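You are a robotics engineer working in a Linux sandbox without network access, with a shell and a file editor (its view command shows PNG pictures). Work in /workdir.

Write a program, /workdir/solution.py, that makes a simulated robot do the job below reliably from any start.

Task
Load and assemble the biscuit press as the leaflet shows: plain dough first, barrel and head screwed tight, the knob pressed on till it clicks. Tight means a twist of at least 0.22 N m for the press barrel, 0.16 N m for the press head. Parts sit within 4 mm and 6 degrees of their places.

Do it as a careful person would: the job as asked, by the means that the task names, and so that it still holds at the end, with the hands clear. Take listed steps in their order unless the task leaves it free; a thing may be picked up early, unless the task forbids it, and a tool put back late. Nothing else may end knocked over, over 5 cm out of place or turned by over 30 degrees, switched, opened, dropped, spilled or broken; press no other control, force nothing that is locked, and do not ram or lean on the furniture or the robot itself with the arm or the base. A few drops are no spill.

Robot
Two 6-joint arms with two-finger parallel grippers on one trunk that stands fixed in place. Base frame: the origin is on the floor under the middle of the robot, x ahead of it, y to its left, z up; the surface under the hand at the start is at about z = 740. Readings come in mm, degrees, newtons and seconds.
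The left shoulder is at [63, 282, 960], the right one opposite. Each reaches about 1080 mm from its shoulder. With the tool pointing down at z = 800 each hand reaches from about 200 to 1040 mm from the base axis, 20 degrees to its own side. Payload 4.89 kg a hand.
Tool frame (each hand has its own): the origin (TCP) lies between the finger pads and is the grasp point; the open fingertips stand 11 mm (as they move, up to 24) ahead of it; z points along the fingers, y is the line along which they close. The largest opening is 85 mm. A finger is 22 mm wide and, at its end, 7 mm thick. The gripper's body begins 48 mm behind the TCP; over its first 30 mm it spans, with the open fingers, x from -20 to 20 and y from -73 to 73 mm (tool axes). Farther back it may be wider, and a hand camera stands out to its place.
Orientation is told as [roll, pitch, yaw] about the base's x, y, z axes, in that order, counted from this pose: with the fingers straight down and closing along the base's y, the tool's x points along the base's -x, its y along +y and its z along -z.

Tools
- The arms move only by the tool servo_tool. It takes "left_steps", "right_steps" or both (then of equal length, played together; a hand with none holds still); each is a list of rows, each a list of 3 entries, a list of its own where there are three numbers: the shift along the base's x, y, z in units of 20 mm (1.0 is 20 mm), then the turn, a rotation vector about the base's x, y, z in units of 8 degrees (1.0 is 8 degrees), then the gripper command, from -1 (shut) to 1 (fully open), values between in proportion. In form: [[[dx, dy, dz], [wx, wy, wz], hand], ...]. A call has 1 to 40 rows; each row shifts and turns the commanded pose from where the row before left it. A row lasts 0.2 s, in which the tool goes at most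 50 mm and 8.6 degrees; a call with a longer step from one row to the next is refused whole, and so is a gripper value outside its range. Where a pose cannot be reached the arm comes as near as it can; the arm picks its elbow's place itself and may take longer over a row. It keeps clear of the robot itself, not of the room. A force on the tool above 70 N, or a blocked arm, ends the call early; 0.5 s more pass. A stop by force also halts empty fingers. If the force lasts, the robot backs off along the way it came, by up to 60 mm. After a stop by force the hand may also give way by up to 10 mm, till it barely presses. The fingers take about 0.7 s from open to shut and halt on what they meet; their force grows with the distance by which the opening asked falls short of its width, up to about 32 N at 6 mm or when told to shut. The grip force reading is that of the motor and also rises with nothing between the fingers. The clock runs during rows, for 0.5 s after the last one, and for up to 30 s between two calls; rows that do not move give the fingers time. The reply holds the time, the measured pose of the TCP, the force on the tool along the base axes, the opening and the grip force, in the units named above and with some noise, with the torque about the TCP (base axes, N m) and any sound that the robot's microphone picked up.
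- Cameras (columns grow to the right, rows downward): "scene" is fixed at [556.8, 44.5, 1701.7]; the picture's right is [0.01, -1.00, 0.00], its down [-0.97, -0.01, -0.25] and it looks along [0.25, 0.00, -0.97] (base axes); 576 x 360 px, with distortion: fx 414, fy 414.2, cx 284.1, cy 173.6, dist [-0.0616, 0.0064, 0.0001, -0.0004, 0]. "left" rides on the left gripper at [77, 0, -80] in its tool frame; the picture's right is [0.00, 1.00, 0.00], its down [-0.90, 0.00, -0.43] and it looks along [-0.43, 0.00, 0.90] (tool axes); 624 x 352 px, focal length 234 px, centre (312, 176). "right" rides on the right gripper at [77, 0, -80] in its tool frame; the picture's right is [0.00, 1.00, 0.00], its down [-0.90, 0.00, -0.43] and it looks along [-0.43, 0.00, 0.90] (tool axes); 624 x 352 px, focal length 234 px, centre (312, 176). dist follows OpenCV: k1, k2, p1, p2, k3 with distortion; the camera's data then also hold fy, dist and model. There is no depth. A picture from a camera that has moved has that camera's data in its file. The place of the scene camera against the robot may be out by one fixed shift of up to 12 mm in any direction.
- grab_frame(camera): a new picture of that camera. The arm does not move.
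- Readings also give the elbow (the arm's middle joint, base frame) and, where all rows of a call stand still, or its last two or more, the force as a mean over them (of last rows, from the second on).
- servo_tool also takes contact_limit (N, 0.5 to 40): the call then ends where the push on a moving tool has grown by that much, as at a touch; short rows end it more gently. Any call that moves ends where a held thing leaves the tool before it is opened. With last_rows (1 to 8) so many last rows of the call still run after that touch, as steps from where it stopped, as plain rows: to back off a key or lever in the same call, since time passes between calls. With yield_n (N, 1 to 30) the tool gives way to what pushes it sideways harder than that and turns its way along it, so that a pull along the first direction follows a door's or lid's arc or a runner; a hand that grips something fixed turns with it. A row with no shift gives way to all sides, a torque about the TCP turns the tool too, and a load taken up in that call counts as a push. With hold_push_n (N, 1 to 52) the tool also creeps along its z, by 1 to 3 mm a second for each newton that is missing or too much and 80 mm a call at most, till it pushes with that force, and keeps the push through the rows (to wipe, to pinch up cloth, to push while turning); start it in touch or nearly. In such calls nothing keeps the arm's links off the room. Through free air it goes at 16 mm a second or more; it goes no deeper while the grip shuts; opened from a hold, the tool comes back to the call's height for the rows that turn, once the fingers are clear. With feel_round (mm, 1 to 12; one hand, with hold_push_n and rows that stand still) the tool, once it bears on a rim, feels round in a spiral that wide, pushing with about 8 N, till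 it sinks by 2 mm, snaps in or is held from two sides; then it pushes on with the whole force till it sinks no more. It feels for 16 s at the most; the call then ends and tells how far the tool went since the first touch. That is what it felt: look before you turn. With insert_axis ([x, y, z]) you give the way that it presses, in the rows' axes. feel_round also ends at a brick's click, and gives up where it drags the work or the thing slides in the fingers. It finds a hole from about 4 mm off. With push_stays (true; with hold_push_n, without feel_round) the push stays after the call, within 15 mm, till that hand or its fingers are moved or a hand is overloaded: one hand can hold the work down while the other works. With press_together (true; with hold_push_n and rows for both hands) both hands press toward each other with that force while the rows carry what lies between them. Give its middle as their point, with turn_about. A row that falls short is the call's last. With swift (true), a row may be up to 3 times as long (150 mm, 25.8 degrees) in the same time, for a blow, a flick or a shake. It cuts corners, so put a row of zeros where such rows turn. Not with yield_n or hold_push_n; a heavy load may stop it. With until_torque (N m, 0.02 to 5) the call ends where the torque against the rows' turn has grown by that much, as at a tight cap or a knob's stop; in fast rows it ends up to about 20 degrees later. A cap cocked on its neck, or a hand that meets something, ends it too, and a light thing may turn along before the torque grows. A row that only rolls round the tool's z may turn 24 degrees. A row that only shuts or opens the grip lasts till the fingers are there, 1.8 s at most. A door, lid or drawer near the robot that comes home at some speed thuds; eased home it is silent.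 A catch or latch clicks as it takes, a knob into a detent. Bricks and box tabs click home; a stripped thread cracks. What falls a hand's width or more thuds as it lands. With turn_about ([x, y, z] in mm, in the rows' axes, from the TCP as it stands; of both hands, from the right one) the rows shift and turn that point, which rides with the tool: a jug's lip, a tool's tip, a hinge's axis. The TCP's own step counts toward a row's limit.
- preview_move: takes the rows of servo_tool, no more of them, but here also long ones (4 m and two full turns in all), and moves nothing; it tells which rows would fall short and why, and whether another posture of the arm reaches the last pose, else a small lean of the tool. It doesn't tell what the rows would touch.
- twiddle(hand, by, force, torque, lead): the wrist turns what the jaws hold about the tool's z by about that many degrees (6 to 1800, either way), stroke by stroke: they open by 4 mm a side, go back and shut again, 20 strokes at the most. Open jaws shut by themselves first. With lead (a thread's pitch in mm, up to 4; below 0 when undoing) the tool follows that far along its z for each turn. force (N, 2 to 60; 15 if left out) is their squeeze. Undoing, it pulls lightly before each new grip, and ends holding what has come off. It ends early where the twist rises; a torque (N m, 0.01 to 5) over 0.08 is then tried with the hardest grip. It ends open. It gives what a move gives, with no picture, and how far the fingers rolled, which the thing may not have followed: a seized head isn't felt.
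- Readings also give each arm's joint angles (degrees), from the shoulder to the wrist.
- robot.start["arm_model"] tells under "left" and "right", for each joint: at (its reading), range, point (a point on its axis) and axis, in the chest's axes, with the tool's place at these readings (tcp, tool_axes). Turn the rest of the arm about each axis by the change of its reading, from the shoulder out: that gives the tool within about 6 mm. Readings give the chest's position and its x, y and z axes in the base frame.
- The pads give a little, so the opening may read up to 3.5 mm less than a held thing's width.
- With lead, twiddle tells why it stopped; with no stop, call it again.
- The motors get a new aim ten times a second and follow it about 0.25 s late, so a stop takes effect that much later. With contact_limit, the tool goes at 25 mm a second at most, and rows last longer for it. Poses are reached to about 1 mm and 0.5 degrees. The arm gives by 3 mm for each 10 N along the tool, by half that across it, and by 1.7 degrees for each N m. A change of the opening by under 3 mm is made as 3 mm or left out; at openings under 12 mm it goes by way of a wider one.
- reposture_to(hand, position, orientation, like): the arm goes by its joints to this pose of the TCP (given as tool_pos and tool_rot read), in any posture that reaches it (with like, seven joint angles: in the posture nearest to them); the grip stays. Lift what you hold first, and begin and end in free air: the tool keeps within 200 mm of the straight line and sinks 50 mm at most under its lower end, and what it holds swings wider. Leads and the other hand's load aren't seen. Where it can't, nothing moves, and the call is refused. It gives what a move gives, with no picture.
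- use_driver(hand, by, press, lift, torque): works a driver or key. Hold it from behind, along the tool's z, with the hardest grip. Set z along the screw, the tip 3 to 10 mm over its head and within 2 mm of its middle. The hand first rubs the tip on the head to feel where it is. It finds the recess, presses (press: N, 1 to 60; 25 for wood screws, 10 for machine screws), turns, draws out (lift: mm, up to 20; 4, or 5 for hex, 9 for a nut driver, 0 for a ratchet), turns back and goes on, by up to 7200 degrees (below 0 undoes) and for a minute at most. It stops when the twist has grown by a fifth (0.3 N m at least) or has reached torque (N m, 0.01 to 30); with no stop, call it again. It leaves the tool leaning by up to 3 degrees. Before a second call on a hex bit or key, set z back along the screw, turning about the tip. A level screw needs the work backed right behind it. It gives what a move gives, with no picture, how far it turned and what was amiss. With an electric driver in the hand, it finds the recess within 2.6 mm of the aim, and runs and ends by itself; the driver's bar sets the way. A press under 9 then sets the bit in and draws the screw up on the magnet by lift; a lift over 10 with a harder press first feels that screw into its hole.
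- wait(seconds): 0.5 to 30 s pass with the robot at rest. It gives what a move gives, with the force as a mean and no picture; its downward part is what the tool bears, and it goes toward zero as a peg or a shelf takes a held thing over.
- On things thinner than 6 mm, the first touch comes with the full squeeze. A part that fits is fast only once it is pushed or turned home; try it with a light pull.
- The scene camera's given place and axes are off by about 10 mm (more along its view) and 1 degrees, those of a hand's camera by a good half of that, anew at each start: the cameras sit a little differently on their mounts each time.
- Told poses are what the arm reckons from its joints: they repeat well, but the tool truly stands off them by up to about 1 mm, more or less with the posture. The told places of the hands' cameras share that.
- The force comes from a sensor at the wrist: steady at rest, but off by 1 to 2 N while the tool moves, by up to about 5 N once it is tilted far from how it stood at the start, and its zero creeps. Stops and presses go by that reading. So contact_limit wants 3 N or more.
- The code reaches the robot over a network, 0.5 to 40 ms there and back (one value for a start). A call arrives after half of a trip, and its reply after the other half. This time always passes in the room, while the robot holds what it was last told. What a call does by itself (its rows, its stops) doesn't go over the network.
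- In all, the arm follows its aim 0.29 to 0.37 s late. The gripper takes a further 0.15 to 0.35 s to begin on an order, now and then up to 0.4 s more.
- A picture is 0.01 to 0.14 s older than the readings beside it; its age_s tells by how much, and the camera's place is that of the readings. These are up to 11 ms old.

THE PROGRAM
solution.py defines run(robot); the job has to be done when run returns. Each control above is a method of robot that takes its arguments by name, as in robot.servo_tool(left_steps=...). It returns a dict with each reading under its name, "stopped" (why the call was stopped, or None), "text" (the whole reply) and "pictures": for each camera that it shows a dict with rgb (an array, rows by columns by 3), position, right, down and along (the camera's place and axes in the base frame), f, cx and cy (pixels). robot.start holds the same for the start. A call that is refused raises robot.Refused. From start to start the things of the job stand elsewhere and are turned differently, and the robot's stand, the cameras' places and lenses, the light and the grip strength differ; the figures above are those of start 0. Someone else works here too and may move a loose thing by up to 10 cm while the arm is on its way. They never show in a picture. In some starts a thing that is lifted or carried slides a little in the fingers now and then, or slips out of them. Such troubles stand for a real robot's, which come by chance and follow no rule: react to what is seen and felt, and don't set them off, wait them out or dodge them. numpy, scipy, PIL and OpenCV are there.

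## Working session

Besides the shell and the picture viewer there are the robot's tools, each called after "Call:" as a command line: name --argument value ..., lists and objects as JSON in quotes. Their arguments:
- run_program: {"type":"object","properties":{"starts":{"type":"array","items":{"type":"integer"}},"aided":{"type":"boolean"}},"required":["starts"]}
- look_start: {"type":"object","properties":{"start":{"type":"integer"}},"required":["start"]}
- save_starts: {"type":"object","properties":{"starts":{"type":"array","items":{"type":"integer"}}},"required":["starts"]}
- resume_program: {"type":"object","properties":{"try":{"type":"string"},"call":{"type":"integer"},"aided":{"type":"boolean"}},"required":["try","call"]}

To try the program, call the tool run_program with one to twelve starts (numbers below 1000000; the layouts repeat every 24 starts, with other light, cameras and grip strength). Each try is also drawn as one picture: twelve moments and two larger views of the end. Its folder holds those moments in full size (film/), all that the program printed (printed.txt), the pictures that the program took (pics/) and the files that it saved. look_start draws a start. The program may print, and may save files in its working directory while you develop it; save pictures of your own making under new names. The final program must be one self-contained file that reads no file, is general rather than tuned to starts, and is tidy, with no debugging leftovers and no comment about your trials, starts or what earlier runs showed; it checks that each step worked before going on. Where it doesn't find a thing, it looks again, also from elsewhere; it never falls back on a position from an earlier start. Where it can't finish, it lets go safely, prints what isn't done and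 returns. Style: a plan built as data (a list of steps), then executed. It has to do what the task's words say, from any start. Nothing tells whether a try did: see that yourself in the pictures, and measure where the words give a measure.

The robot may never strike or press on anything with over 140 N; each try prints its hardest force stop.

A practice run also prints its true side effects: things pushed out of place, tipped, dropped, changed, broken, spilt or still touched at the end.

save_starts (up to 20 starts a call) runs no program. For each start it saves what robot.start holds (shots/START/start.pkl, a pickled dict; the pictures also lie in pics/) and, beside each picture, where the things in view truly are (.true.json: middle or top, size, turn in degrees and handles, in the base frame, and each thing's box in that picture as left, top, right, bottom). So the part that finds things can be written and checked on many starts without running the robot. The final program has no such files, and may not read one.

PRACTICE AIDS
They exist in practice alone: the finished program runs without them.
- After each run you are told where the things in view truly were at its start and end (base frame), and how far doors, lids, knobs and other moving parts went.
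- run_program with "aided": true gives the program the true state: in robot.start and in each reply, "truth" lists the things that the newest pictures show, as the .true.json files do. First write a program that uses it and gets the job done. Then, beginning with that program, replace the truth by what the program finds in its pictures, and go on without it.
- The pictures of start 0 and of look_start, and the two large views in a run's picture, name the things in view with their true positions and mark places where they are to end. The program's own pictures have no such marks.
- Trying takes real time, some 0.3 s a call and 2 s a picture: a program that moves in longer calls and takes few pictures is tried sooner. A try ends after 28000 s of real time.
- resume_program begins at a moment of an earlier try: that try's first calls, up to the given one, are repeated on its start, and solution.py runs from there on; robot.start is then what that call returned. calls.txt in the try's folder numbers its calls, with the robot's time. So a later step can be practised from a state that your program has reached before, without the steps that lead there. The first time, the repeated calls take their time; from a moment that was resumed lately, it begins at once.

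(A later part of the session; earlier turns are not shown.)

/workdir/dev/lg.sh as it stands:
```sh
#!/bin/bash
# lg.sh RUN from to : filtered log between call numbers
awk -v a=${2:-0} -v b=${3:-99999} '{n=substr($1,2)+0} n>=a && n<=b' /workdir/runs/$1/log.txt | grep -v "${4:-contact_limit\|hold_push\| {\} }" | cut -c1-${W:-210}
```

```bash
cd /workdir; dev/lg.sh 056_start16 0 9999 xxx | cut -c1-200 | head -20
```

```text
[516 t781] search cocoa [0] 2 [884.0, -288.0, 760.0] err [0.1, -0.7, 0.8] tilt 90.6/93 m=0.51 1.2s
[516 t781] pick cocoa right [882.72, -298.19, 773.27] yaw 82 slant 1 lean 0.55 open 56.6 cost 3.39
[522 t792]     r 10 [-1.03, -0.04, -36.74] {'contact_limit': 5} [882.8, -296.4, 772.4] F [-0.3, -0.7, -0.1] T 0.02 w 57.1 0.1  []
[538 t808] cradle 36.7 35.5 1.5
[541 t811]   load cocoa pic 3 seen-exp [-0.21, -0.01, -0.79] [0.01, -0.05, -0.0] true-exp [-10.28, 0.41, -9.27] 93 col 0.59
[541 t811] picked w 35.5 in hand [0.5, -0.0, 41.5] [-0.01, 0.0, -1.0]
[545 t816]   load cocoa pic 4 seen-exp [-0.04, -0.0, -0.24] [0.0, -0.0, -0.0] true-exp [-10.56, -0.22, -9.3] 93 col 0.6
[548 t820]     r 5 [0.0, 0.0, -8.57] {'contact_limit': 3} [703.7, -173.2, 793.0] F [0.4, -0.2, 0.7] T 0.03 w 35.5 1.3  []
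[550 t823] set down cocoa [703.7, -173.2, 751.5] 0.0
[554 t830]   truth moved cocoa dough log [706.0, -163.0, 819.0] [708.0, -158.0, 771.0] 93
[557 t836] search cocoa [5] 2 MISSING 1.2s
[557 t836] survey
[597 t894] search piston [7] 10 MISSING 4.1s
[615 t926] search piston [7] 15 MISSING 6.5s
[640 t965] search piston [7] 21 MISSING 8.4s
[649 t986] search cocoa [28] 2 MISSING 1.1s
[649 t986] Traceback (most recent call last):
  File "solution.py", line 1811, in run
    try: go(resumed(robot))
         ~~^^^^^^^^^^^^^^^^
```

```bash
cd /workdir; ls; ls dev; wc -l dev/p*.py; cat dev/build.sh; cat dev/p1_core.py
```

```text
__pycache__
dev
m0.png
m1.png
pics
runs
shots
solution.py
start0
v.png
base.py
build.sh
cal.pkl
col.pkl
data.py
dry.py
ed.py
layouts.pkl
lg.sh
lib.py
mont.py
p1_core.py
p2_shapes.py
p3_vision.py
p4_finding.py
p5_crew.py
p6_steps.py
pics.py
raw.py
res.py
t_bar.py
t_bsz.py
t_cal.py
t_cal2.py
t_col.py
t_col2.py
t_det.py
t_gmm.py
t_hough.py
t_ik.py
t_knob.py
t_knob2.py
t_odds.py
t_ov.py
t_rect.py
t_res.py
t_rings.py
t_show.py
x_data.py
x_debug.py
x_look.py
x_profiles.py
x_res.py
x_t1.py
x_t2.py
  326 dev/p1_core.py
  155 dev/p2_shapes.py
  155 dev/p3_vision.py
  270 dev/p4_finding.py
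  390 dev/p5_crew.py
  423 dev/p6_steps.py
   21 dev/pics.py
 1740 total
#!/bin/bash
cd /workdir/dev
if [ "$1" = final ]; then cat p[0-9]_*.py > ../solution.py; else cat p[0-9]_*.py x_debug.py $1 > ../solution.py; fi
python -m py_compile ../solution.py && wc -l ../solution.py
"""Loads and assembles the biscuit press with two arms.

The parts are found in the hand cameras' pictures by colour and outline. A part that lies, leans
or is far away is first stood up at a handy place. Every part is then put in from above. Lengths
are in mm, angles in degrees, forces in N, all in the base frame unless a name says otherwise.
"""
import math
from contextlib import contextmanager
from dataclasses import dataclass, field
from functools import lru_cache
from itertools import product
from typing import Callable

import cv2
import numpy as np
from scipy.spatial.transform import Rotation


class Trouble(Exception):
    """A step did not work out; it may be tried again."""


# ---------------------------------------------------------------------------------- geometry

UP = np.array([0.0, 0.0, 1.0])
FINGERS_DOWN = np.diag([-1.0, 1.0, -1.0])


def unit(v):
    v = np.asarray(v, float)
    return v / np.maximum(np.linalg.norm(v, axis=-1, keepdims=True), 1e-9)


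def norm(v):
    return np.linalg.norm(v, axis=-1)


def at_height(p, z):
    return np.array([p[0], p[1], z], float)


def heading(angle):
    return np.array([math.cos(math.radians(angle)), math.sin(math.radians(angle)), 0.0])


def azimuth(v):
    return math.degrees(math.atan2(v[1], v[0]))


def angle_between(a, b):
    return math.degrees(math.acos(np.clip(unit(a) @ unit(b), -1, 1)))


def turn(vector):
    return Rotation.from_rotvec(np.asarray(vector, float), degrees=True).as_matrix()


def turn_vector(matrix):
    return Rotation.from_matrix(matrix).as_rotvec(degrees=True)


def swing(a, b):
    """The shortest turn that takes direction a to direction b, as a rotation vector."""
    axis = np.cross(a, b)
    if norm(axis) < 1e-9:
        axis = np.cross(a, [1.0, 0.0, 0.0] if abs(a[0]) < 0.9 else [0.0, 1.0, 0.0])
    return unit(axis) * angle_between(a, b)


def upright(yaw, lean=0.0):
    """Tool axes for fingers down; a lean tips them toward the yaw, with the camera below."""
    return turn(np.multiply.outer(yaw, UP)) @ turn(np.multiply.outer(lean, [0, -1, 0])) @ FINGERS_DOWN


def yaw_and_tilt(rot):
    tilt = swing(-UP, rot[:, 2])
    return azimuth(-(turn(-tilt) @ rot)[:, 0]), tilt


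# ------------------------------------------------------------------------------- the hardware

FULL_OPENING = 85.0
LENS_PLACE = np.array([77.0, 0.0, -80.0])
LENS_SPREAD = np.array([5.0, 5.0, 5.0, 0.6, 0.6, 0.6])  # how far a camera may sit off its told place
LINK_RADIUS = 50.0
GIVE = 0.3  # mm that the arm gives along the tool for each newton
GENTLE_SQUEEZE = 0.85  # enough to carry a log of dough
STILL = np.zeros(3)


def tip_length(opening):
    """How far the fingertips stand ahead of the TCP; they swing forward as they close."""
    return math.sqrt(57.5 ** 2 - (opening / 2 - 5.5) ** 2) - 33.0


def hand_blocks(opening):
    """The gripper with its camera as boxes in the tool frame: (low corner, high corner)."""
    tip, half = tip_length(opening), opening / 2
    knuckle = 58 + 15 * opening / FULL_OPENING
    side = [((-11, half, tip - 14), (11, half + 8, tip)),
            ((-11, half, tip - 30), (11, half + 15, tip - 14)),
            ((-14, half, tip - 56), (14, half + 26, tip - 30)),
            ((-20, 0, -80), (20, knuckle, tip - 62))]
    other = [((lo[0], -hi[1], lo[2]), (hi[0], -lo[1], hi[2])) for lo, hi in side]
    body = [((-38, -42, -145), (38, 42, -78)),
            ((-64, -20, -145), (-38, 20, -98)),
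            ((38, -8, -125), (70, 8, -88)),
            ((62, -18, -112), (104, 18, -70))]
    return np.array(side + other + body, float)


@lru_cache
def hand_points(opening):
    """Points spread over the boxes of the gripper."""
    points = []
    for lo, hi in hand_blocks(opening):
        pitch = 7.5 if hi[2] > -30 else 16
        grid = np.stack(np.meshgrid(*[np.linspace(a, b, max(2, math.ceil((b - a) / pitch) + 1))
                                      for a, b in zip(lo, hi)]), -1).reshape(-1, 3)
        points.append(grid[((grid == lo) | (grid == hi)).any(1)])
    return np.vstack(points)


class Kinematics:
    """Closed-form joint angles of one arm in its elbow-up posture; the left is the mirrored right."""

    def __init__(self, start, side):
        model = start["arm_model"][side]
        point, axis = np.array(model["point"]), np.array(model["axis"])
        self.mirror = np.array([1.0, -1.0 if side == "left" else 1.0, 1.0])
        self.base = point[0] + start["chest position"]
        self.upper = norm(np.cross(point[3] - point[1], axis[1]))
        self.fore = norm(np.cross(point[4] - point[3], axis[1]))
        self.offset = abs((point[6] - point[0]) @ axis[1])
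        self.wrist = abs((point[6] - point[4]) @ axis[5])
        self.tool = abs((model["tcp"] - point[5]) @ axis[6])
        limits = np.array(model["range"])[[0, 1, 3, 4, 5, 6]]
        self.low, self.high = limits[:, 0] + 4, limits[:, 1] - 4
        self.low[[0, 2, 4]] = -30, 16, 12  # neither swung outward, stretched, nor wrist in line

    def solve(self, pos, rot):
        """Joint angles and points along the forearm and wrist, for any stack of poses."""
        rot = rot * self.mirror * self.mirror[:, None]
        x, z = rot[..., 0], rot[..., 2]
        centre = (pos - self.base) * self.mirror - self.tool * z
        reach = np.maximum(norm(centre[..., :2]), self.offset)
        pan = np.arctan2(centre[..., 1], centre[..., 0]) - np.arcsin(self.offset / reach)
        out = np.stack([np.cos(pan), np.sin(pan), 0 * pan], -1)
        inward = np.cross(UP, out)
        link = unit(np.cross(z, inward))
        wrist = centre - self.wrist * link - self.offset * inward
        bend = np.arccos(np.clip(((wrist ** 2).sum(-1) - self.upper ** 2 - self.fore ** 2)
                                 / (2 * self.upper * self.fore), -1, 1))
        lift = (np.arctan2((wrist * out).sum(-1), wrist[..., 2])
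                - np.arctan2(self.fore * np.sin(bend), self.upper + self.fore * np.cos(bend)))
        slope = np.arctan2(-link[..., 2], (link * out).sum(-1))
        roll = np.arctan2(-(x * np.cross(z, link)).sum(-1), -(x * link).sum(-1))
        flex = np.arccos(np.clip((z * inward).sum(-1), -1, 1))
        joints = np.degrees(np.stack([pan, lift, bend, lift + bend - slope, flex, roll], -1))
        elbow = self.upper * (np.sin(lift)[..., None] * out + np.cos(lift)[..., None] * UP)
        knee = wrist + self.offset * inward
        links = np.stack([(elbow + 3 * wrist) / 4, wrist - 35 * inward, wrist + 50 * inward,
                          knee - 38 * link, knee + 40 * link, centre - 35 * z, centre + 60 * z], -2)
        return joints, links * self.mirror + self.base

    def slack(self, pos, rot):
        """Degrees left to the nearest joint limit; below zero the pose is out of reach."""
        joints = self.solve(np.asarray(pos, float), rot)[0]
        return np.minimum(joints - self.low, self.high - joints).min(-1)

    def slack_over(self, spots, z):
        """The same with the fingers down, at a height over each of these spots."""
        return self.slack(spots[:, None] * [1, 1, 0] + z * UP, upright(np.array([-90, 0, 90]))).max(1)


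class Hand:
    """One arm with its gripper and camera; turns poses into rows."""

    def __init__(self, robot, side):
        self.robot, self.side = robot, side
        self.sign = 1 if side == "left" else -1
        self.kin = Kinematics(robot.start, side)
        self.sounds = []
        self.take(robot.start)
        camera = robot.start["pictures"][side]
        self.lens_axes = np.array([camera["right"], camera["down"], camera["along"]]) @ self.rot
        self.lens_fix = np.zeros(6)  # shift and turn of the true camera against the told one
        self.lens_trust = np.diag(1 / LENS_SPREAD)
        self.asked = min(self.opening, FULL_OPENING)
        self.hold = None

    def take(self, reply):
        get = lambda name: np.array(reply[f"{self.side}_{name}"], float)
        self.pos, self.force, self.torque = get("tool_pos"), get("contact_force"), get("torque")
        self.rot = Rotation.from_euler("xyz", get("tool_rot"), degrees=True).as_matrix() @ FINGERS_DOWN
        self.opening, self.squeeze = float(get("gripper_width")), float(get("grasp_force"))
        self.stopped = reply.get("stopped") or ""
        self.sounds += [line[6:].strip() for line in reply["text"].splitlines() if line.startswith("heard:")]

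    @property
    def tips(self):
        return self.pos + self.rot[:, 2] * tip_length(self.opening)

    @property
    def load(self):
        return self.hold.thing.carried(self.pos, self.rot)

    def distance(self, points):
        """Distance from points to this gripper and its wrist."""
        blocks, local = hand_blocks(self.opening), ((points - self.pos) @ self.rot)[..., None, :]
        to_blocks = norm(np.maximum(np.maximum(blocks[:, 0] - local, local - blocks[:, 1]), 0)).min(-1)
        to_links = norm(points[..., None, :] - self.kin.solve(self.pos, self.rot)[1]).min(-1) - LINK_RADIUS
        return np.minimum(to_blocks, to_links)

    def look(self):
        self.rest(1)
        return Picture(self.robot.grab_frame(camera=self.side)["pictures"][self.side], self)

    def play(self, steps, **options):
        """Runs (shift, turn) steps as rows; tells whether they all ran."""
        grip = float(np.clip(self.asked / FULL_OPENING * 2 - 1, -1, 1))
        rows = [[(np.asarray(shift) / 20).tolist(), (np.asarray(spin) / 8).tolist(), grip] for shift, spin in steps]
        for first in range(0, len(rows), 40):
            self.take(self.robot.servo_tool(**{self.side + "_steps": rows[first:first + 40]}, **options))
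            if self.stopped:
                return False
        return True

    def rest(self, rows=3):
        self.play([(STILL, STILL)] * rows)

    def grip(self, opening):
        self.asked = min(opening, FULL_OPENING)
        self.rest(1)
        if self.stopped:
            self.rest(4)

    def cradle(self, width):
        """Closes on a soft thing in small steps, and no further than it takes to carry it."""
        for final in width - np.array([3.9, 4.7, 5.5]):
            for opening in (final + 6.6, final + 3.3, final):
                self.grip(opening)
            squeezes = []
            for _ in range(10):
                self.rest(1)
                squeezes.append(self.squeeze)
            if np.mean(squeezes[2:]) > GENTLE_SQUEEZE:
                return

    def shift(self, by, stride=10.0, **options):
        count = max(1, math.ceil(norm(by) / stride))
        return self.play([(by / count, STILL)] * count, **options)

    def roll(self, by, stride=22.0, **options):
        """Turns about the tool's own axis, counterclockwise as seen from behind the hand."""
        count = max(1, math.ceil(abs(by) / stride))
        return self.play([(STILL, -self.rot[:, 2] * by / count)] * count, **options)

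    def room_to_roll(self, direction):
        angles = np.arange(5.0, 360.0, 5.0)
        slack = self.kin.slack(self.pos, turn(np.outer(angles, -direction * self.rot[:, 2])) @ self.rot)
        return angles[np.argmax(slack < 2)] - 5

    def route(self, start, goal, stride=25.0):
        """Poses along a straight line, turning the way round that the wrist allows, or None."""
        (pos0, rot0), (pos1, rot1) = start, goal
        (yaw0, tilt0), (yaw1, tilt1) = yaw_and_tilt(rot0), yaw_and_tilt(rot1)
        short = (yaw1 - yaw0 + 180) % 360 - 180
        for spin in (short, short - math.copysign(360, short)):
            count = max(1, math.ceil(max(norm(pos1 - pos0) / stride, (abs(spin) + norm(tilt1 - tilt0)) / 8.3)))
            share = np.arange(count + 1)[:, None] / count
            pos = pos0 + share * (pos1 - pos0)
            rot = turn(tilt0 + share * (tilt1 - tilt0)) @ upright(yaw0 + share[:, 0] * spin)
            joints = self.kin.solve(pos, rot)[0]
            inside = (joints > self.kin.low - 4) & (joints < self.kin.high + 3)
            if inside[1:].all() and np.abs(np.diff(joints, axis=0)).max() < 45:
                return pos, rot
        return None

    def go(self, pos, rot, stride=25.0):
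        """Moves straight through free air."""
        for _ in range(12):
            path = self.route((self.pos, self.rot), (pos, rot), stride)
            if path is None:
                raise Trouble(f"the {self.side} hand cannot reach {np.round(pos)}")
            turns = turn_vector(path[1][1:] @ path[1][:-1].transpose(0, 2, 1))
            if self.play(zip(np.diff(path[0], axis=0), turns)):
                if norm(pos - self.pos) < 2.5 and norm(turn_vector(rot @ self.rot.T)) < 2:
                    return
            elif "left the tool" not in self.stopped:
                raise Trouble(f"the {self.side} hand met something on its way")
            self.check_hold()
        raise Trouble(f"the {self.side} hand does not get to {np.round(pos)}")

    def check_hold(self):
        """The jaws close when a rigid part leaves them."""
        if self.hold and not self.hold.part.soft and abs(self.opening - self.hold.width) > 4:
            self.lose_hold()

    def lose_hold(self):
        name, self.hold = self.hold.thing.name, None
        raise Trouble(f"the {name} is not between the fingers")

    def settle(self, pos, rot, within=0.3):
        """Nudges the tool until it reads the pose; the joints stick by about half a millimetre."""
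        self.go(pos, rot, stride=10)
        for _ in range(8):
            miss, askew = pos - self.pos, turn_vector(rot @ self.rot.T)
            if norm(miss[:2]) < within and abs(miss[2]) < 0.7 and norm(askew) < 0.6:
                break
            self.play([(0.6 * miss, 0.4 * askew)])

    def feel(self, by, limit=4.0, stride=2.0):
        """Shifts until the tool bears on something; returns how much of the way is left."""
        way, goal, idle = unit(by), self.pos + by, self.force
        left = norm(by)
        for _ in range(12):
            if self.shift(way * left, stride, contact_limit=limit):
                break
            self.check_hold()
            lost_touch = "left the tool" in self.stopped
            self.rest()
            before, left = left, (goal - self.pos) @ way
            if left < 0.5 or (idle - self.force) @ way > 0.6 * limit or (before - left < 0.7 and not lost_touch):
                break
        return (goal - self.pos) @ way
```

```bash
cd /workdir; cat dev/p2_shapes.py dev/p3_vision.py
```

```text
# ---------------------------------------------------------------------------------- the things

class Shape:
    """A solid of revolution about z, or with a stretch a block with rounded corners.

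    The profile lists (radius, height) corners: along the underside outward, up, and back in.
    """
    CELL, MARGIN, FACETS = 0.25, 50.0, 48

    def __init__(self, colour, profile, stretch=(0.0, 0.0), pitch=3.0):
        self.colour, self.profile, self.stretch = colour, np.array(profile, float), np.array(stretch)
        self.radius, self.height = self.profile.max(0)
        self.extent = math.hypot(self.radius + norm(self.stretch), self.height / 2)
        self.build_field()
        self.build_edges(pitch)
        self.build_skin()
        hull = cv2.convexHull(np.float32([*self.profile, (0, 0), (0, self.height)]))[:, 0]
        self.rest_tilts = [0.0] + [math.degrees(math.atan2(dz, dr)) for dr, dz in np.roll(hull, -1, 0) - hull
                                   if dz > 8] + [180.0]

    def build_field(self):
        size = ((self.profile.max(0) + 2 * self.MARGIN) / self.CELL).astype(int)
        solid = np.zeros(size[::-1], np.uint8)
        for half in (self.profile, self.profile * [-1, 1]):
            cv2.fillPoly(solid, [np.round((half + self.MARGIN) / self.CELL).astype(np.int32)], 1)
        away = lambda mask: cv2.distanceTransform(mask, cv2.DIST_L2, cv2.DIST_MASK_PRECISE)
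        self.field = (away(1 - solid) - away(solid)) * self.CELL

    def build_edges(self, pitch):
        """Samples every edge of a mesh, with its direction and the normals of its two faces."""
        def circle(offset):
            angle = (np.arange(self.FACETS) + offset) * 2 * np.pi / self.FACETS
            return np.stack([np.cos(angle), np.sin(angle)], -1)

        def spin(section, ring, stretch):
            flat = section[:, None, :1] * ring + np.sign(ring) * stretch
            return np.concatenate([flat, np.broadcast_to(section[:, None, 1:], flat.shape[:2] + (1,))], -1)

        self.rings = spin(self.profile, circle(0.5), self.stretch)
        faces = spin(unit(np.roll(self.profile, -1, 0) - self.profile)[:, ::-1] * [1, -1], circle(1), 0)
        start = np.concatenate([self.rings, self.rings]).reshape(-1, 3)
        span = np.concatenate([np.roll(self.rings, -1, 1), np.roll(self.rings, -1, 0)]).reshape(-1, 3) - start
        sides = np.stack([np.concatenate([faces, faces]),
                          np.concatenate([np.roll(faces, 1, 0), np.roll(faces, 1, 1)])], -2).reshape(-1, 2, 3)
        radius = self.profile[:, 0]
        real = np.repeat(np.r_[radius > 0, np.abs(faces[:, 0, 2]) < 0.99] & np.r_[radius >= 0, radius > 0], self.FACETS)
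        count = np.ceil(norm(span) / pitch).astype(int) * real
        edge = np.repeat(np.arange(len(count)), count)
        share = np.concatenate([(np.arange(n) + 0.5) / n for n in count if n])
        self.points = start[edge] + share[:, None] * span[edge]
        self.spans, self.sides = span[edge] / count[edge, None], sides[edge]
        convex = (np.cross(self.sides[:, 1], self.sides[:, 0]) * self.spans).sum(-1) < 0
        self.crease = convex & ((self.sides[:, 0] * self.sides[:, 1]).sum(-1) < 0.6)

    def build_skin(self, count=120):
        """A few points spread evenly over the surface."""
        following = np.roll(self.profile, -1, 0)
        girth = self.profile[:, 0] + following[:, 0] + self.stretch.sum()
        area = np.r_[0, np.cumsum(norm(following - self.profile) * girth)]
        share = np.linspace(0, area[-1], count + 2)[1:-1]
        radius, z = (np.interp(share, area, np.r_[values, values[0]]) for values in self.profile.T)
        ring = np.stack([np.cos(2.4 * np.arange(count)), np.sin(2.4 * np.arange(count))], -1)
        self.hull = self.rings[:, ::3].reshape(-1, 3)
        self.skin = np.c_[ring * radius[:, None] + np.clip(1.3 * ring, -1, 1) * self.stretch, z]

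    def distance(self, points):
        """Signed distance of points in the shape's own frame."""
        flat = np.abs(points[..., :2]) - self.stretch if self.stretch.any() else points[..., :2]
        radius = norm(np.maximum(flat, 0)) if self.stretch.any() else norm(flat)
        cells = (np.stack([points[..., 2], radius], -1) + self.MARGIN) / self.CELL + 0.5
        inside = np.clip(cells, 0, np.array(self.field.shape) - 1)
        return self.field[inside[..., 0].astype(int), inside[..., 1].astype(int)] + norm(cells - inside) * self.CELL


DOUGH = [(0, 0), (19, 0), (20.3, 1.5), (20.3, 33.5), (19, 35), (0, 35)]
SHAPES = {
    "foot": Shape("copper", [(28, 0), (46, 0), (46, 3), (33.3, 14), (32.2, 17), (32.2, 27), (26.3, 27),
                             (25, 24.5), (25, 16), (18.7, 15.5), (18.7, 14.9)]),
    "disc": Shape("steel", [(0, 0), (24.6, 0), (24.6, 2), (0, 2)]),
    "barrel": Shape("steel", [(22, 0), (24.4, 0), (24.4, 100), (22, 100)]),
    "plain": Shape("yellow", DOUGH),
    "cocoa": Shape("brown", DOUGH),
    "piston": Shape("white", [(0, 0), (21, 0), (21, 10), (11, 10), (11, 26), (7, 26), (5.6, 23), (5.6, 12), (0, 12)]),
    "head": Shape("copper", [(25, 0), (29.8, 0), (29.8, 13.5), (28.4, 16), (11, 16), (11, 26), (6.6, 26),
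                             (5.6, 24), (5.6, 10), (25, 10)]),
    "rod": Shape("steel", [(0, 0), (3, 0), (5, 3), (5, 107.5), (3.5, 110), (0, 110)]),
    "knob": Shape("black", [(0, 0), (11.5, 0), (11.5, 3), (17.5, 9.5), (17.5, 18.5), (15.3, 21.7), (3, 25), (0, 25)]),
    "holder": Shape("tan", [(0, 0), (1, 0), (1, 30), (0, 30)], stretch=(64, 24)),
    "board": Shape("green", [(0, 0), (1, 0), (1, 12), (0, 12)], stretch=(162.8, 296.7), pitch=8),
}
TABLE_TOP = 740.0
BOARD_TOP = TABLE_TOP + SHAPES["board"].height


@dataclass(eq=False)
class Thing:
    name: str
    pos: np.ndarray  # the middle of its underside
    rot: np.ndarray = field(default_factory=lambda: np.eye(3))

    @property
    def shape(self):
        return SHAPES[self.name]

    @property
    def axis(self):
        return self.rot[:, 2]

    @property
    def middle(self):
        return self.pos + self.axis * self.shape.height / 2

    @property
    def tilt(self):
        return angle_between(self.axis, UP)

    def copy(self):
        return Thing(self.name, self.pos.copy(), self.rot.copy())

    def placed(self, points):
        return points @ self.rot.T + self.pos

    def carried(self, pos, rot):
        """The thing as it stands when the frame that it is given in has this pose."""
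        return Thing(self.name, rot @ self.pos + pos, rot @ self.rot)

    def seen_from(self, pos, rot):
        return Thing(self.name, (self.pos - pos) @ rot, rot.T @ self.rot)

    def distance(self, points):
        return self.shape.distance((points - self.pos) @ self.rot)

    def nudge(self, shift, spin=(0, 0, 0)):
        middle = self.middle + shift
        self.rot = turn(spin) @ self.rot
        self.pos = middle - self.axis * self.shape.height / 2

    def flip(self):
        self.nudge(STILL, 180 * self.rot[:, 0])

    def hides(self, points, eye, margin):
        """Which points it hides from the eye."""
        ray = unit(eye - points)
        along = ((self.middle - points) * ray).sum(-1)
        room = self.shape.extent ** 2 - ((self.middle - points) ** 2).sum(-1) + along ** 2
        half = np.sqrt(np.maximum(room, 0))
        top = self.placed(self.shape.rings)[..., 2].max()
        first, last = np.maximum(along - half, 1.5), np.minimum(along + half, (top - points[:, 2]) / np.maximum(ray[:, 2], 0.01))
        near = np.flatnonzero((room > 0) & (last > first))
        depth = np.linspace(first[near], last[near], 48).T
        hidden = np.zeros(len(points), bool)
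        hidden[near] = self.distance(points[near, None] + depth[..., None] * ray[near, None]).min(-1, initial=9) < margin
        return hidden


# -------------------------------------------------------------------------------------- seeing

class Picture:
    """One picture of a hand's camera, which follows later corrections of that camera's place."""

    def __init__(self, data, hand):
        self.hand, self.rgb = hand, data["rgb"]
        self.focal, self.centre = data["f"], np.array([data["cx"], data["cy"]]) - 0.5
        self.told_axes = np.array([data["right"], data["down"], data["along"]], float)
        self.tool_pos, self.tool_rot = hand.pos.copy(), self.told_axes.T @ hand.lens_axes
        self.told_eye = self.tool_pos + self.tool_rot @ LENS_PLACE
        red, green, blue = np.moveaxis(cv2.GaussianBlur(self.rgb.astype(np.float32), (0, 0), 0.6), -1, 0)
        self.tones = np.dstack([(red + green + blue) / 3, red - green, 0.7 * (blue - green)])
        self.open = np.ones(self.rgb.shape[:2], np.uint8)  # not covered by the hand's own fingers
        for low, high in hand_blocks(hand.opening)[:8]:
            corners = np.array([[x, y, z] for x in (low[0], high[0]) for y in (low[1], high[1])
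                                for z in (max(low[2], -62), high[2])])
            hull = cv2.convexHull(self.project(corners @ self.tool_rot.T + self.tool_pos).astype(np.int32))
            cv2.fillConvexPoly(self.open, hull, 0)
        self.open = cv2.erode(self.open, np.ones((5, 5), np.uint8), borderValue=0)
        self.odds = {}

    @property
    def eye(self):
        return self.told_eye + self.hand.lens_fix[:3] @ self.told_axes

    @property
    def axes(self):
        return self.told_axes @ turn(self.hand.lens_fix[3:] @ self.told_axes).T

    def project(self, points):
        local = (points - self.eye) @ self.axes.T
        return self.centre + self.focal * local[..., :2] / np.maximum(local[..., 2:], 1.0)

    def silhouette(self, thing, grow=0):
        mask = np.zeros(self.open.shape, np.uint8)
        rings = np.round(8 * self.project(thing.placed(thing.shape.rings))).astype(np.int32)
        for band in np.concatenate([rings, np.roll(rings, 1, 0)], 1):
            cv2.fillConvexPoly(mask, cv2.convexHull(band), 1, shift=3)
        brush = np.ones((2 * abs(grow) + 1,) * 2, np.uint8)
        return (cv2.dilate if grow > 0 else cv2.erode)(mask, brush) > 0

    def on_plane(self, pixels, z):
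        ray = np.concatenate([(pixels - self.centre) / self.focal, np.ones(pixels.shape[:-1] + (1,))], -1) @ self.axes
        return self.eye + ray * (z - self.eye[2]) / np.minimum(ray[..., 2:], -0.05)

    @staticmethod
    def sample(image, pixels):
        flat = pixels.reshape(len(pixels), -1, 2).astype(np.float32)
        return cv2.remap(image, flat, None, cv2.INTER_LINEAR).reshape(pixels.shape[:-1] + image.shape[2:])

    def edges(self, thing, others, reach):
        """Finds the thing's visible edges in the picture, at most reach pixels from where they are due."""
        shape, eye, axes = thing.shape, self.eye, self.axes
        facing = (shape.sides * ((eye - thing.pos) @ thing.rot - shape.points)[:, None]).sum(-1) > 0
        shown = (facing[:, 0] != facing[:, 1]) | (facing[:, 0] & shape.crease)
        points, spans = thing.placed(shape.points[shown]), shape.spans[shown] @ thing.rot.T
        keep = self.sample(self.open, self.project(points)) > 0
        for other in [thing] + [o for o in others if o.name != thing.name]:
            keep[keep] = ~other.hides(points[keep], eye, -0.6 if other is thing else 0.5)
        if keep.sum() < 6:
            return None
        points, spans = points[keep], spans[keep]
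        pixels, local = self.project(points), (points - eye) @ axes.T
        slope = (axes[:2] - (local[:, :2] / local[:, 2:])[..., None] * axes[2]) * (self.focal / local[:, 2, None, None])
        run = (slope @ spans[..., None])[..., 0]
        along = unit(run)
        across = along[:, ::-1] * [1, -1]
        steps = np.arange(-reach - 1, reach + 1.01, 0.5)
        grid = (pixels[:, None, None] + steps[:, None, None] * across[:, None, None]
                + np.array([-1.0, 0.0, 1.0])[:, None] * along[:, None, None])
        tones = self.sample(self.tones, grid)
        change = norm((tones[:, 2:] - tones[:, :-2]).mean(2))
        skew = norm(tones[:, 2:-2, 2] - tones[:, 2:-2, 0]) / 2
        middle = change[:, 1:-1]
        clear = np.maximum(middle ** 2 - 2.5 * skew ** 2, 0) / (middle ** 2 + 5.0 ** 2)
        clear *= (middle >= change[:, :-2]) & (middle >= change[:, 2:])
        best, rows = (np.sqrt(middle * clear) * np.exp(-0.9 * (steps[2:-2] / reach) ** 2)).argmax(1), np.arange(len(points))
        before, top, after = (change[rows, best + k] for k in range(3))
        offset = steps[best + 2] + np.clip(0.25 * (after - before) / np.maximum(2 * top - before - after, 1e-3), -0.5, 0.5)
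        strength = clear[rows, best]
        return Edges(points, (across[:, None] @ slope)[:, 0], offset, norm(run), strength)


@dataclass
class Edges:
    points: np.ndarray  # on the thing
    pull: np.ndarray  # pixels across the edge for each millimetre that a point moves
    offset: np.ndarray  # pixels from where the edge is due to where it was found
    length: np.ndarray
    strength: np.ndarray

    def jacobian(self, pivot):
        return np.hstack([self.pull, np.radians(np.cross(self.points - pivot, self.pull))])

    @property
    def support(self):
        """How many pixels of edge are where they are due."""
        return (self.length * self.strength * np.exp(-0.5 * (self.offset / 0.8) ** 2)).sum()


def adjust(things, pictures, others, rule, reaches=(5, 3, 2, 1.5), hands=()):
    """Fits the things' poses, and the given hands' cameras, to the edges in the pictures.

    rule(thing) gives what else is known of a pose: rows and right-hand sides, in standard deviations.
    """
    slots = {id(item): slice(6 * k, 6 * k + 6) for k, item in enumerate([*things, *hands])}
    size = 6 * len(slots)

    def spread(rows, item):
        wide = np.zeros((len(rows), size))
        wide[:, slots[id(item)]] = rows
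        return wide

    lenses = {hand: hand.lens_fix for hand in hands}
    for reach in reaches:
        rows, offsets, weights = [np.zeros((0, size))], [[]], [[]]
        for picture in pictures:
            for thing in things:
                edges = picture.edges(thing, others, reach)
                if edges is None:
                    continue
                rows.append(spread(edges.jacobian(thing.middle), thing))
                if picture.hand in hands:
                    frame = np.kron(np.eye(2), picture.told_axes.T)
                    rows[-1] -= spread(edges.jacobian(picture.eye) @ frame, picture.hand)
                offsets.append(edges.offset)
                weights.append(edges.strength * np.minimum(edges.length, 5) / 2)
        rows, offsets, weights = np.vstack(rows), np.concatenate(offsets), np.concatenate(weights)
        known = [(spread(a, thing), b) for thing in things for a, b in [rule(thing)]]
        known += [(spread(hand.lens_trust, hand), hand.lens_trust @ (lenses[hand] - hand.lens_fix)) for hand in hands]
        a, b = np.vstack([a for a, _ in known]), np.concatenate([b for _, b in known])
        step = np.zeros(size)
        for scale in np.geomspace(reach, max(0.35, reach / 5), 5):
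            weighted = rows.T * weights / (1 + ((offsets - rows @ step) / scale) ** 2) ** 2
            doubt = np.linalg.inv(weighted @ rows + a.T @ a + 0.01 * np.eye(size))
            step = doubt @ (weighted @ offsets + a.T @ b)
        for thing in things:
            thing.nudge(*step[slots[id(thing)]].reshape(2, 3))
        for hand in hands:
            hand.lens_fix = hand.lens_fix + step[slots[id(hand)]]
    for hand in hands:  # neighbouring edge points err alike, so trust the result less than it claims
        hand.lens_trust = np.linalg.cholesky(np.linalg.inv(doubt[slots[id(hand)], slots[id(hand)]])).T / 3


def standing_at(z):
    """The rule for a thing that stands upright at a known height."""
    return lambda thing: (np.eye(6)[2:5] * 30, 30 * np.r_[z - thing.pos[2], swing(thing.axis, UP)[:2]])


def only_shifted(thing):
    """The rule for a thing that can only have moved sideways."""
    return np.eye(6)[2:] * 30, np.zeros(4)
```

```bash
cd /workdir; cat dev/p4_finding.py
```

```text
# ------------------------------------------------------------------------------------- finding

# The shades of each colour: mean, then spread, of log brightness, redness and yellowness.
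COLOURS = {
    "marble": [(-0.15, 0.0, 0.0, 0.35, 0.015, 0.015)],
    "green": [(-0.75, -0.15, 0.10, 0.45, 0.025, 0.02)],
    "copper": [(-1.3, 0.32, 0.17, 0.45, 0.10, 0.04), (-0.7, 0.23, 0.16, 0.3, 0.045, 0.022),
               (-0.2, 0.15, 0.14, 0.3, 0.05, 0.025)],
    "yellow": [(0.0, 0.025, 0.10, 0.25, 0.015, 0.02), (-0.55, 0.04, 0.14, 0.35, 0.02, 0.025)],
    "brown": [(-1.4, 0.18, 0.07, 0.45, 0.06, 0.025), (-2.3, 0.10, 0.04, 0.3, 0.05, 0.025)],
    "white": [(0.1, -0.01, 0.0, 0.2, 0.012, 0.012), (-0.6, -0.01, 0.015, 0.35, 0.02, 0.02)],
    "steel": [(-0.1, -0.01, 0.0, 0.35, 0.015, 0.015), (-0.8, -0.05, 0.04, 0.5, 0.05, 0.03),
              (-1.8, -0.15, 0.11, 0.45, 0.06, 0.04)],
    "black": [(-1.65, 0.0, 0.0, 0.5, 0.025, 0.025)],
    "tan": [(-0.5, 0.10, 0.125, 0.33, 0.022, 0.02)],
}
SEARCH_ORDER = ["foot", "holder", "head", "plain", "cocoa", "knob", "barrel", "disc", "rod", "piston"]
IN_HOLDER = {"disc": (30.0, 40.0), "rod": (40.0, 6.0)}  # distance from its middle, height of the underside
TWO_ENDED = ("disc", "barrel", "plain", "cocoa")  # both ends look alike
TOP_GUESS = heading(-55) + 3 * UP  # until more is known, the end that points this way is taken for the top
GOOD_MATCH = 0.3
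WORK_AREA = (195.0, 460.0)  # half its depth and width, around the board's middle
LEAFLET_FOOT, WALL = 168.0, 570.0  # ahead of and to the left of the board's middle
DOOR_LEVER = np.array([-350.0, 590.0, 280.0])  # from the board's middle


def find_board(pictures):
    """The board, roughly, from its green; None unless the pictures show all of it."""
    cell, origin = 4.0, np.array([200.0, -1000.0])
    seen = np.zeros((500, 300), np.uint8)
    ground = np.stack([*np.meshgrid(np.arange(300), np.arange(500)), np.zeros(seen.shape)], -1) * cell
    for picture in pictures:
        red, green, blue = np.moveaxis(cv2.GaussianBlur(picture.rgb.astype(np.float32), (0, 0), 1.0), -1, 0)
        mask = ((green > 1.25 * red + 4) & (green > 1.08 * blue + 2)).astype(np.uint8)
        seen |= picture.sample(mask, picture.project(ground + at_height(origin, BOARD_TOP)))
    count, labels, stats, _ = cv2.connectedComponentsWithStats(cv2.morphologyEx(seen, cv2.MORPH_OPEN, np.ones((3, 3))))
    if count < 2:
        return None
    patch = np.argwhere(labels == 1 + stats[1:, cv2.CC_STAT_AREA].argmax())[:, ::-1] * cell + origin
    centre, size, angle = cv2.minAreaRect(patch.astype(np.float32))
    if norm(np.sort(size) - 2 * SHAPES["board"].stretch) > 60:
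        return None
    return Thing("board", at_height(centre, TABLE_TOP), turn(((angle + 45) % 90 - 45) * UP))


def peaks(score, count, apart):
    score, found = score.copy(), []
    for _ in range(count):
        found.append(np.unravel_index(score.argmax(), score.shape))
        cv2.circle(score, (int(found[-1][1]), int(found[-1][0])), int(apart), -1e9, -1)
    return found


class Scene:
    """What is known of the things on the table, and how to find them in pictures."""

    def __init__(self, board):
        self.board = board
        self.things = {}
        self.tops = dict.fromkeys(TWO_ENDED, TOP_GUESS)
        self.white = {}  # each camera's colour of the table top

    def floor(self, points, margin=-0.5):
        local = (points - self.board.pos) @ self.board.rot
        return np.where((np.abs(local[..., :2]) < self.board.shape.stretch + margin).all(-1), BOARD_TOP, TABLE_TOP)

    def gap(self, points, ignore, most):
        """Distance to the nearest thing, to the leaflet that leans behind the board, or to the wall and its door."""
        x, y, z = np.moveaxis((points - self.board.pos) @ self.board.rot, -1, 0)
        to_room = [0.8 * (LEAFLET_FOOT - x) + 0.6 * z, WALL - y, norm((points - self.board.pos - DOOR_LEVER) * [0.5, 1, 1]) - 80]
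        gap = np.minimum(np.minimum.reduce(to_room), most)
        for thing in self.others(*ignore):
            (x0, y0, z0), reach = (thing.middle - self.board.pos) @ self.board.rot, thing.shape.extent + most
            near = (z < z0 + reach) & (np.abs(y - y0) < reach) & (np.abs(x - x0) < reach)
            gap[near] = np.minimum(gap[near], thing.distance(points[near]))
        return gap

    def others(self, *names):
        return [thing for name, thing in self.things.items() if name not in names]

    def calibrate(self, pictures, hands):
        """Corrects the cameras' places by the board's edges and takes their white from the table top."""
        adjust([self.board], pictures, [], standing_at(TABLE_TOP), (14, 10, 7, 5, 3, 2), hands)
        strip = self.board.placed(np.array([[x, y * side, 0.0] for x in range(-140, 141, 10)
                                            for y in range(315, 376, 10) for side in (-1, 1)]))
        for hand in hands:
            views = [(picture, picture.project(strip)) for picture in pictures if picture.hand is hand]
            shades = [picture.sample(picture.rgb, pixels)[picture.sample(picture.open, pixels) > 0] for picture, pixels in views]
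            self.white[hand.side] = np.median(np.vstack(shades), 0).astype(np.float32)

    def odds(self, picture, colour):
        """For each pixel, the log odds that it shows this colour and not the bare board or table."""
        if not picture.odds:
            rgb = cv2.GaussianBlur(picture.rgb.astype(np.float32), (0, 0), 0.8) / self.white[picture.hand.side]
            total = rgb.sum(-1) + 0.15
            looks = np.dstack([np.log(total / 3.15), -np.diff(rgb) / total[..., None]])
            chance = {name: sum((1 + (((looks - shade[:3]) / shade[3:]) ** 2).sum(-1) / 6) ** -4.5 / shade[3:].prod()
                                for shade in np.float32(shades)) / len(shades) for name, shades in COLOURS.items()}
            bare = (chance["green"] * picture.silhouette(self.board, 3)
                    + chance["marble"] * ~picture.silhouette(self.board, -3)
                    + 0.1 * (sum(chance.values()) - chance["steel"]) + 5)
            chance["steel"] += chance["white"] + 0.3 * chance["black"] + 0.4 * bare  # it mirrors what is around it
            picture.odds = {name: np.log(np.minimum(value / bare, 10) + 0.1) * picture.open for name, value in chance.items()}
        return picture.odds[colour]

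    def tinted(self, picture, points, hues):
        """Whether the points have a hue in this range, from red at 0 to yellow at 90, however dark they are."""
        rgb = picture.sample(picture.rgb, picture.project(points)).mean(0) / self.white[picture.hand.side]
        tint = -np.diff(rgb) / rgb.sum()
        return norm(tint) > 0.04 and hues[0] < azimuth(tint) < hues[1]

    def unexplained(self, picture, name):
        """The odds for a thing's colour, but nothing where another known thing is seen."""
        odds = self.odds(picture, SHAPES[name].colour).copy()
        for other in self.others(name, *["holder"] * (name in IN_HOLDER)):
            odds[picture.silhouette(other, 1)] = 0
        return odds

    def seat_in_holder(self, thing):
        """The height at which the holder would carry the thing, if it is over the holder."""
        holder = self.things.get("holder")
        if thing.name in IN_HOLDER and holder and thing.tilt < 20 and holder.distance(at_height(thing.pos, holder.middle[2])) < 0:
            return holder.pos[2] + IN_HOLDER[thing.name][1]
        return None

    def resting(self, thing):
        """The rule for a thing that rests on what is below it."""
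        seat = self.seat_in_holder(thing)
        if seat is not None:
            rows, sides = standing_at(seat)(thing)
            weight = np.array([1, 0.03, 0.03] if thing.name == "rod" else [1, 1, 1])
            return rows * weight[:, None], sides * weight
        points = thing.placed(thing.shape.rings).reshape(-1, 3)
        floor = self.floor(points)
        rest = min(thing.shape.rest_tilts, key=lambda tilt: abs(tilt - thing.tilt))
        settled = floor.min() == floor.max() or abs(rest - thing.tilt) < 7
        if settled and rest in (0, 180):
            level = swing(thing.axis, UP * np.sign(thing.axis[2]))[:2]
            return np.eye(6)[2:5] * 30, 30 * np.r_[floor.max() + thing.shape.height / 2 - thing.middle[2], level]
        lowest = (points[:, 2] - floor).argmin()
        rows = [np.r_[UP, np.radians(np.cross(points[lowest] - thing.middle, UP))], np.r_[0, 0, 0, unit(np.cross(UP, thing.axis))]]
        weight = np.array([5.0, 2.0 * settled])
        return rows * weight[:, None], weight * [floor[lowest] - points[lowest, 2], rest - thing.tilt]

    def odds_on(self, thing, pictures):
        """The odds of the thing's colour at the points of it that are in view; zero where another covers it."""
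        views = [(picture, picture.project(thing.placed(thing.shape.skin))) for picture in pictures]
        return np.concatenate([[]] + [picture.sample(self.unexplained(picture, thing.name), pixels)[picture.sample(picture.open, pixels) > 0]
                                      for picture, pixels in views])

    def colour_share(self, thing, picture):
        """How much of what the picture should show of a thing has its colour."""
        odds = picture.sample(self.odds(picture, thing.shape.colour), picture.project(thing.placed(thing.shape.skin)))
        return np.count_nonzero(odds > 0) / (np.count_nonzero(odds) + 1)

    def gone(self, thing, pictures):
        """Whether the pictures clearly show something else where the thing should be."""
        odds = self.odds_on(thing, [picture for picture in pictures if norm(picture.eye - thing.middle) < 300])
        return np.count_nonzero(odds) > 70 and np.count_nonzero(odds > 0) < 0.12 * np.count_nonzero(odds)

    def match(self, thing, pictures):
        """How well the pictures bear out a pose, by edges and by colour: about 1 at best."""
        found = [edges for picture in pictures for edges in [picture.edges(thing, [self.board, *self.others()], 2)] if edges]
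        outline = sum(edges.support for edges in found) / (sum(edges.length.sum() for edges in found) + 20)
        odds = self.odds_on(thing, pictures)
        shown = np.count_nonzero(odds)
        return outline * (1 + 0.35 * odds.sum() / (shown + 20)) * min(1, 3 * shown / (len(odds) + 1))

    def fit(self, thing, pictures, reaches=(5, 3, 2, 1.5)):
        adjust([thing], pictures, [self.board, *self.others()], self.resting, reaches)
        if thing.axis @ self.tops.get(thing.name, STILL) < 0:
            thing.flip()
        return self.match(thing, pictures)

    def ground(self, cell):
        """A grid over the part of the table where things may be."""
        x, y = np.meshgrid(*[np.arange(-half, half, cell) for half in WORK_AREA])
        return self.board.placed(np.stack([x, y, 0 * x], -1))

    def spots(self, name):
        """A grid of the places where a thing can stand wholly on the board."""
        spots = self.ground(12.0).reshape(-1, 3) + (BOARD_TOP - TABLE_TOP) * UP
        return spots[self.floor(spots, margin=-SHAPES[name].radius - 10) == BOARD_TOP]

    def room(self, name, spots):
        """The gap that a thing at these spots would leave to each of the others."""
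        column = spots + np.multiply.outer((2, 20, 40), UP)[:, None]
        return {other.name: other.distance(column).min(0) - SHAPES[name].radius for other in self.others(name)}

    def by_colour(self, name, pictures):
        """Likely poses: resting poses around the spots of the thing's colour, tuned to cover it."""
        shape, random = SHAPES[name], np.random.default_rng(0)
        odds = [self.unexplained(picture, name) for picture in pictures]
        colour_at = lambda points: sum(p.sample(image, p.project(points)) for p, image in zip(pictures, odds))
        ground = self.ground(3.0)
        ground[..., 2] = self.floor(ground) + min(shape.radius, shape.height / 2)
        score = cv2.GaussianBlur(np.maximum(colour_at(ground), 0), (0, 0), shape.extent / 8)
        tilts = [0] if name == "holder" else [27, *shape.rest_tilts[:-1 if name in TWO_ENDED else None]]
        found = []
        for spot in peaks(score, 3, shape.extent / 2.5):
            for tilt in tilts:
                tries = np.c_[np.tile(ground[spot][:2], (12, 1)), np.arange(12) * 30]
                for spread in (1, 0.6, 0.3, 0.15):
                    tries = np.repeat(tries, 10, 0)
                    tries += spread * random.normal(size=tries.shape) * [shape.extent / 3, shape.extent / 3, 25]
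                    rots = turn(tries[:, 2:] * UP) @ turn([0, tilt, 0])
                    points = (shape.skin - UP * shape.height / 2) @ rots.transpose(0, 2, 1) + (tries * [1, 1, 0])[:, None]
                    height = (self.floor(points) - points[..., 2]).max(1)
                    merit = colour_at(points + height[:, None, None] * UP).mean(1)
                    best = np.argsort(-merit)[:12]
                    tries = tries[best]
                middle, rot = at_height(tries[0], height[best[0]]), rots[best[0]]
                found.append((merit[best[0]], Thing(name, middle - rot[:, 2] * shape.height / 2, rot)))
        found.sort(key=lambda pair: -pair[0])
        return [thing for _, thing in found[:5]]

    def by_rims(self, name, pictures, cell=1.5):
        """Likely upright poses, from round edges of the right size at the right heights."""
        profile, ground, found = SHAPES[name].profile, self.ground(cell), []
        rims = profile[(profile[:, 1] > np.roll(profile[:, 1], 1)) & (profile[:, 0] > np.roll(profile[:, 0], -1))]
        offsets = np.mgrid[-33:34, -33:34][::-1].astype(np.float32) * cell
        distance = np.hypot(*offsets) + 1e-3
        for floor in (BOARD_TOP, TABLE_TOP):
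            score = 0
            for radius, height in rims:
                tensor = 0
                for picture in pictures:
                    pixels = picture.project(ground + (floor - TABLE_TOP + height) * UP)
                    flat = picture.sample(picture.tones, pixels)
                    dx, dy = cv2.Sobel(flat, -1, 1, 0), cv2.Sobel(flat, -1, 0, 1)
                    weight = picture.sample(picture.open, pixels) / ((dx ** 2 + dy ** 2).sum(-1) + 40.0 ** 2)
                    tensor = tensor + np.stack([(dx ** 2 - dy ** 2).sum(-1), (2 * dx * dy).sum(-1)]) * weight
                ring = np.exp(-((distance - radius) / cell) ** 2)
                kernels = np.stack([offsets[0] ** 2 - offsets[1] ** 2, 2 * offsets[0] * offsets[1]]) * ring / distance ** 2
                score = score + sum(cv2.filter2D(part, -1, kernel) for part, kernel in zip(tensor, kernels)) / ring.sum()
            found += [Thing(name, at_height(ground[spot], floor)) for spot in peaks(score, 3, 15)]
        return found

    def in_holder(self, name, pictures):
        if name not in IN_HOLDER or "holder" not in self.things:
            return []
        along, height = IN_HOLDER[name]
        return [Thing(name, self.things["holder"].placed(np.array([side * along, 0, height]))) for side in (-1, 1)]

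    def search(self, name, pictures):
        """Looks for a thing that is not among the known ones, and adds it if it is found."""
        solid, random = self.others(*["holder"] * (name in IN_HOLDER)), np.random.default_rng(0)
        best, best_match = None, 0.0

        def consider(thing):
            nonlocal best, best_match
            match = self.fit(thing, pictures)
            if (match > best_match and (np.abs((thing.middle - self.board.pos) @ self.board.rot)[:2] < WORK_AREA).all()
                    and all(other.distance(thing.placed(thing.shape.skin)).min() > -3 for other in solid)):
                best, best_match = thing, match

        for source in (self.in_holder, self.by_colour, self.by_rims):
            for thing in source(name, pictures):
                consider(thing)
            for _ in range(10):  # a fit can catch on a wrong edge nearby
                if 0.12 < best_match < 0.8:
                    thing = best.copy()
                    thing.nudge(random.normal(size=3) * [3.5, 3.5, 0], random.normal() * 7 * UP)
                    consider(thing)
            if best_match > GOOD_MATCH + 0.2:
                break
        if best_match > GOOD_MATCH:
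            self.things[name] = best
```

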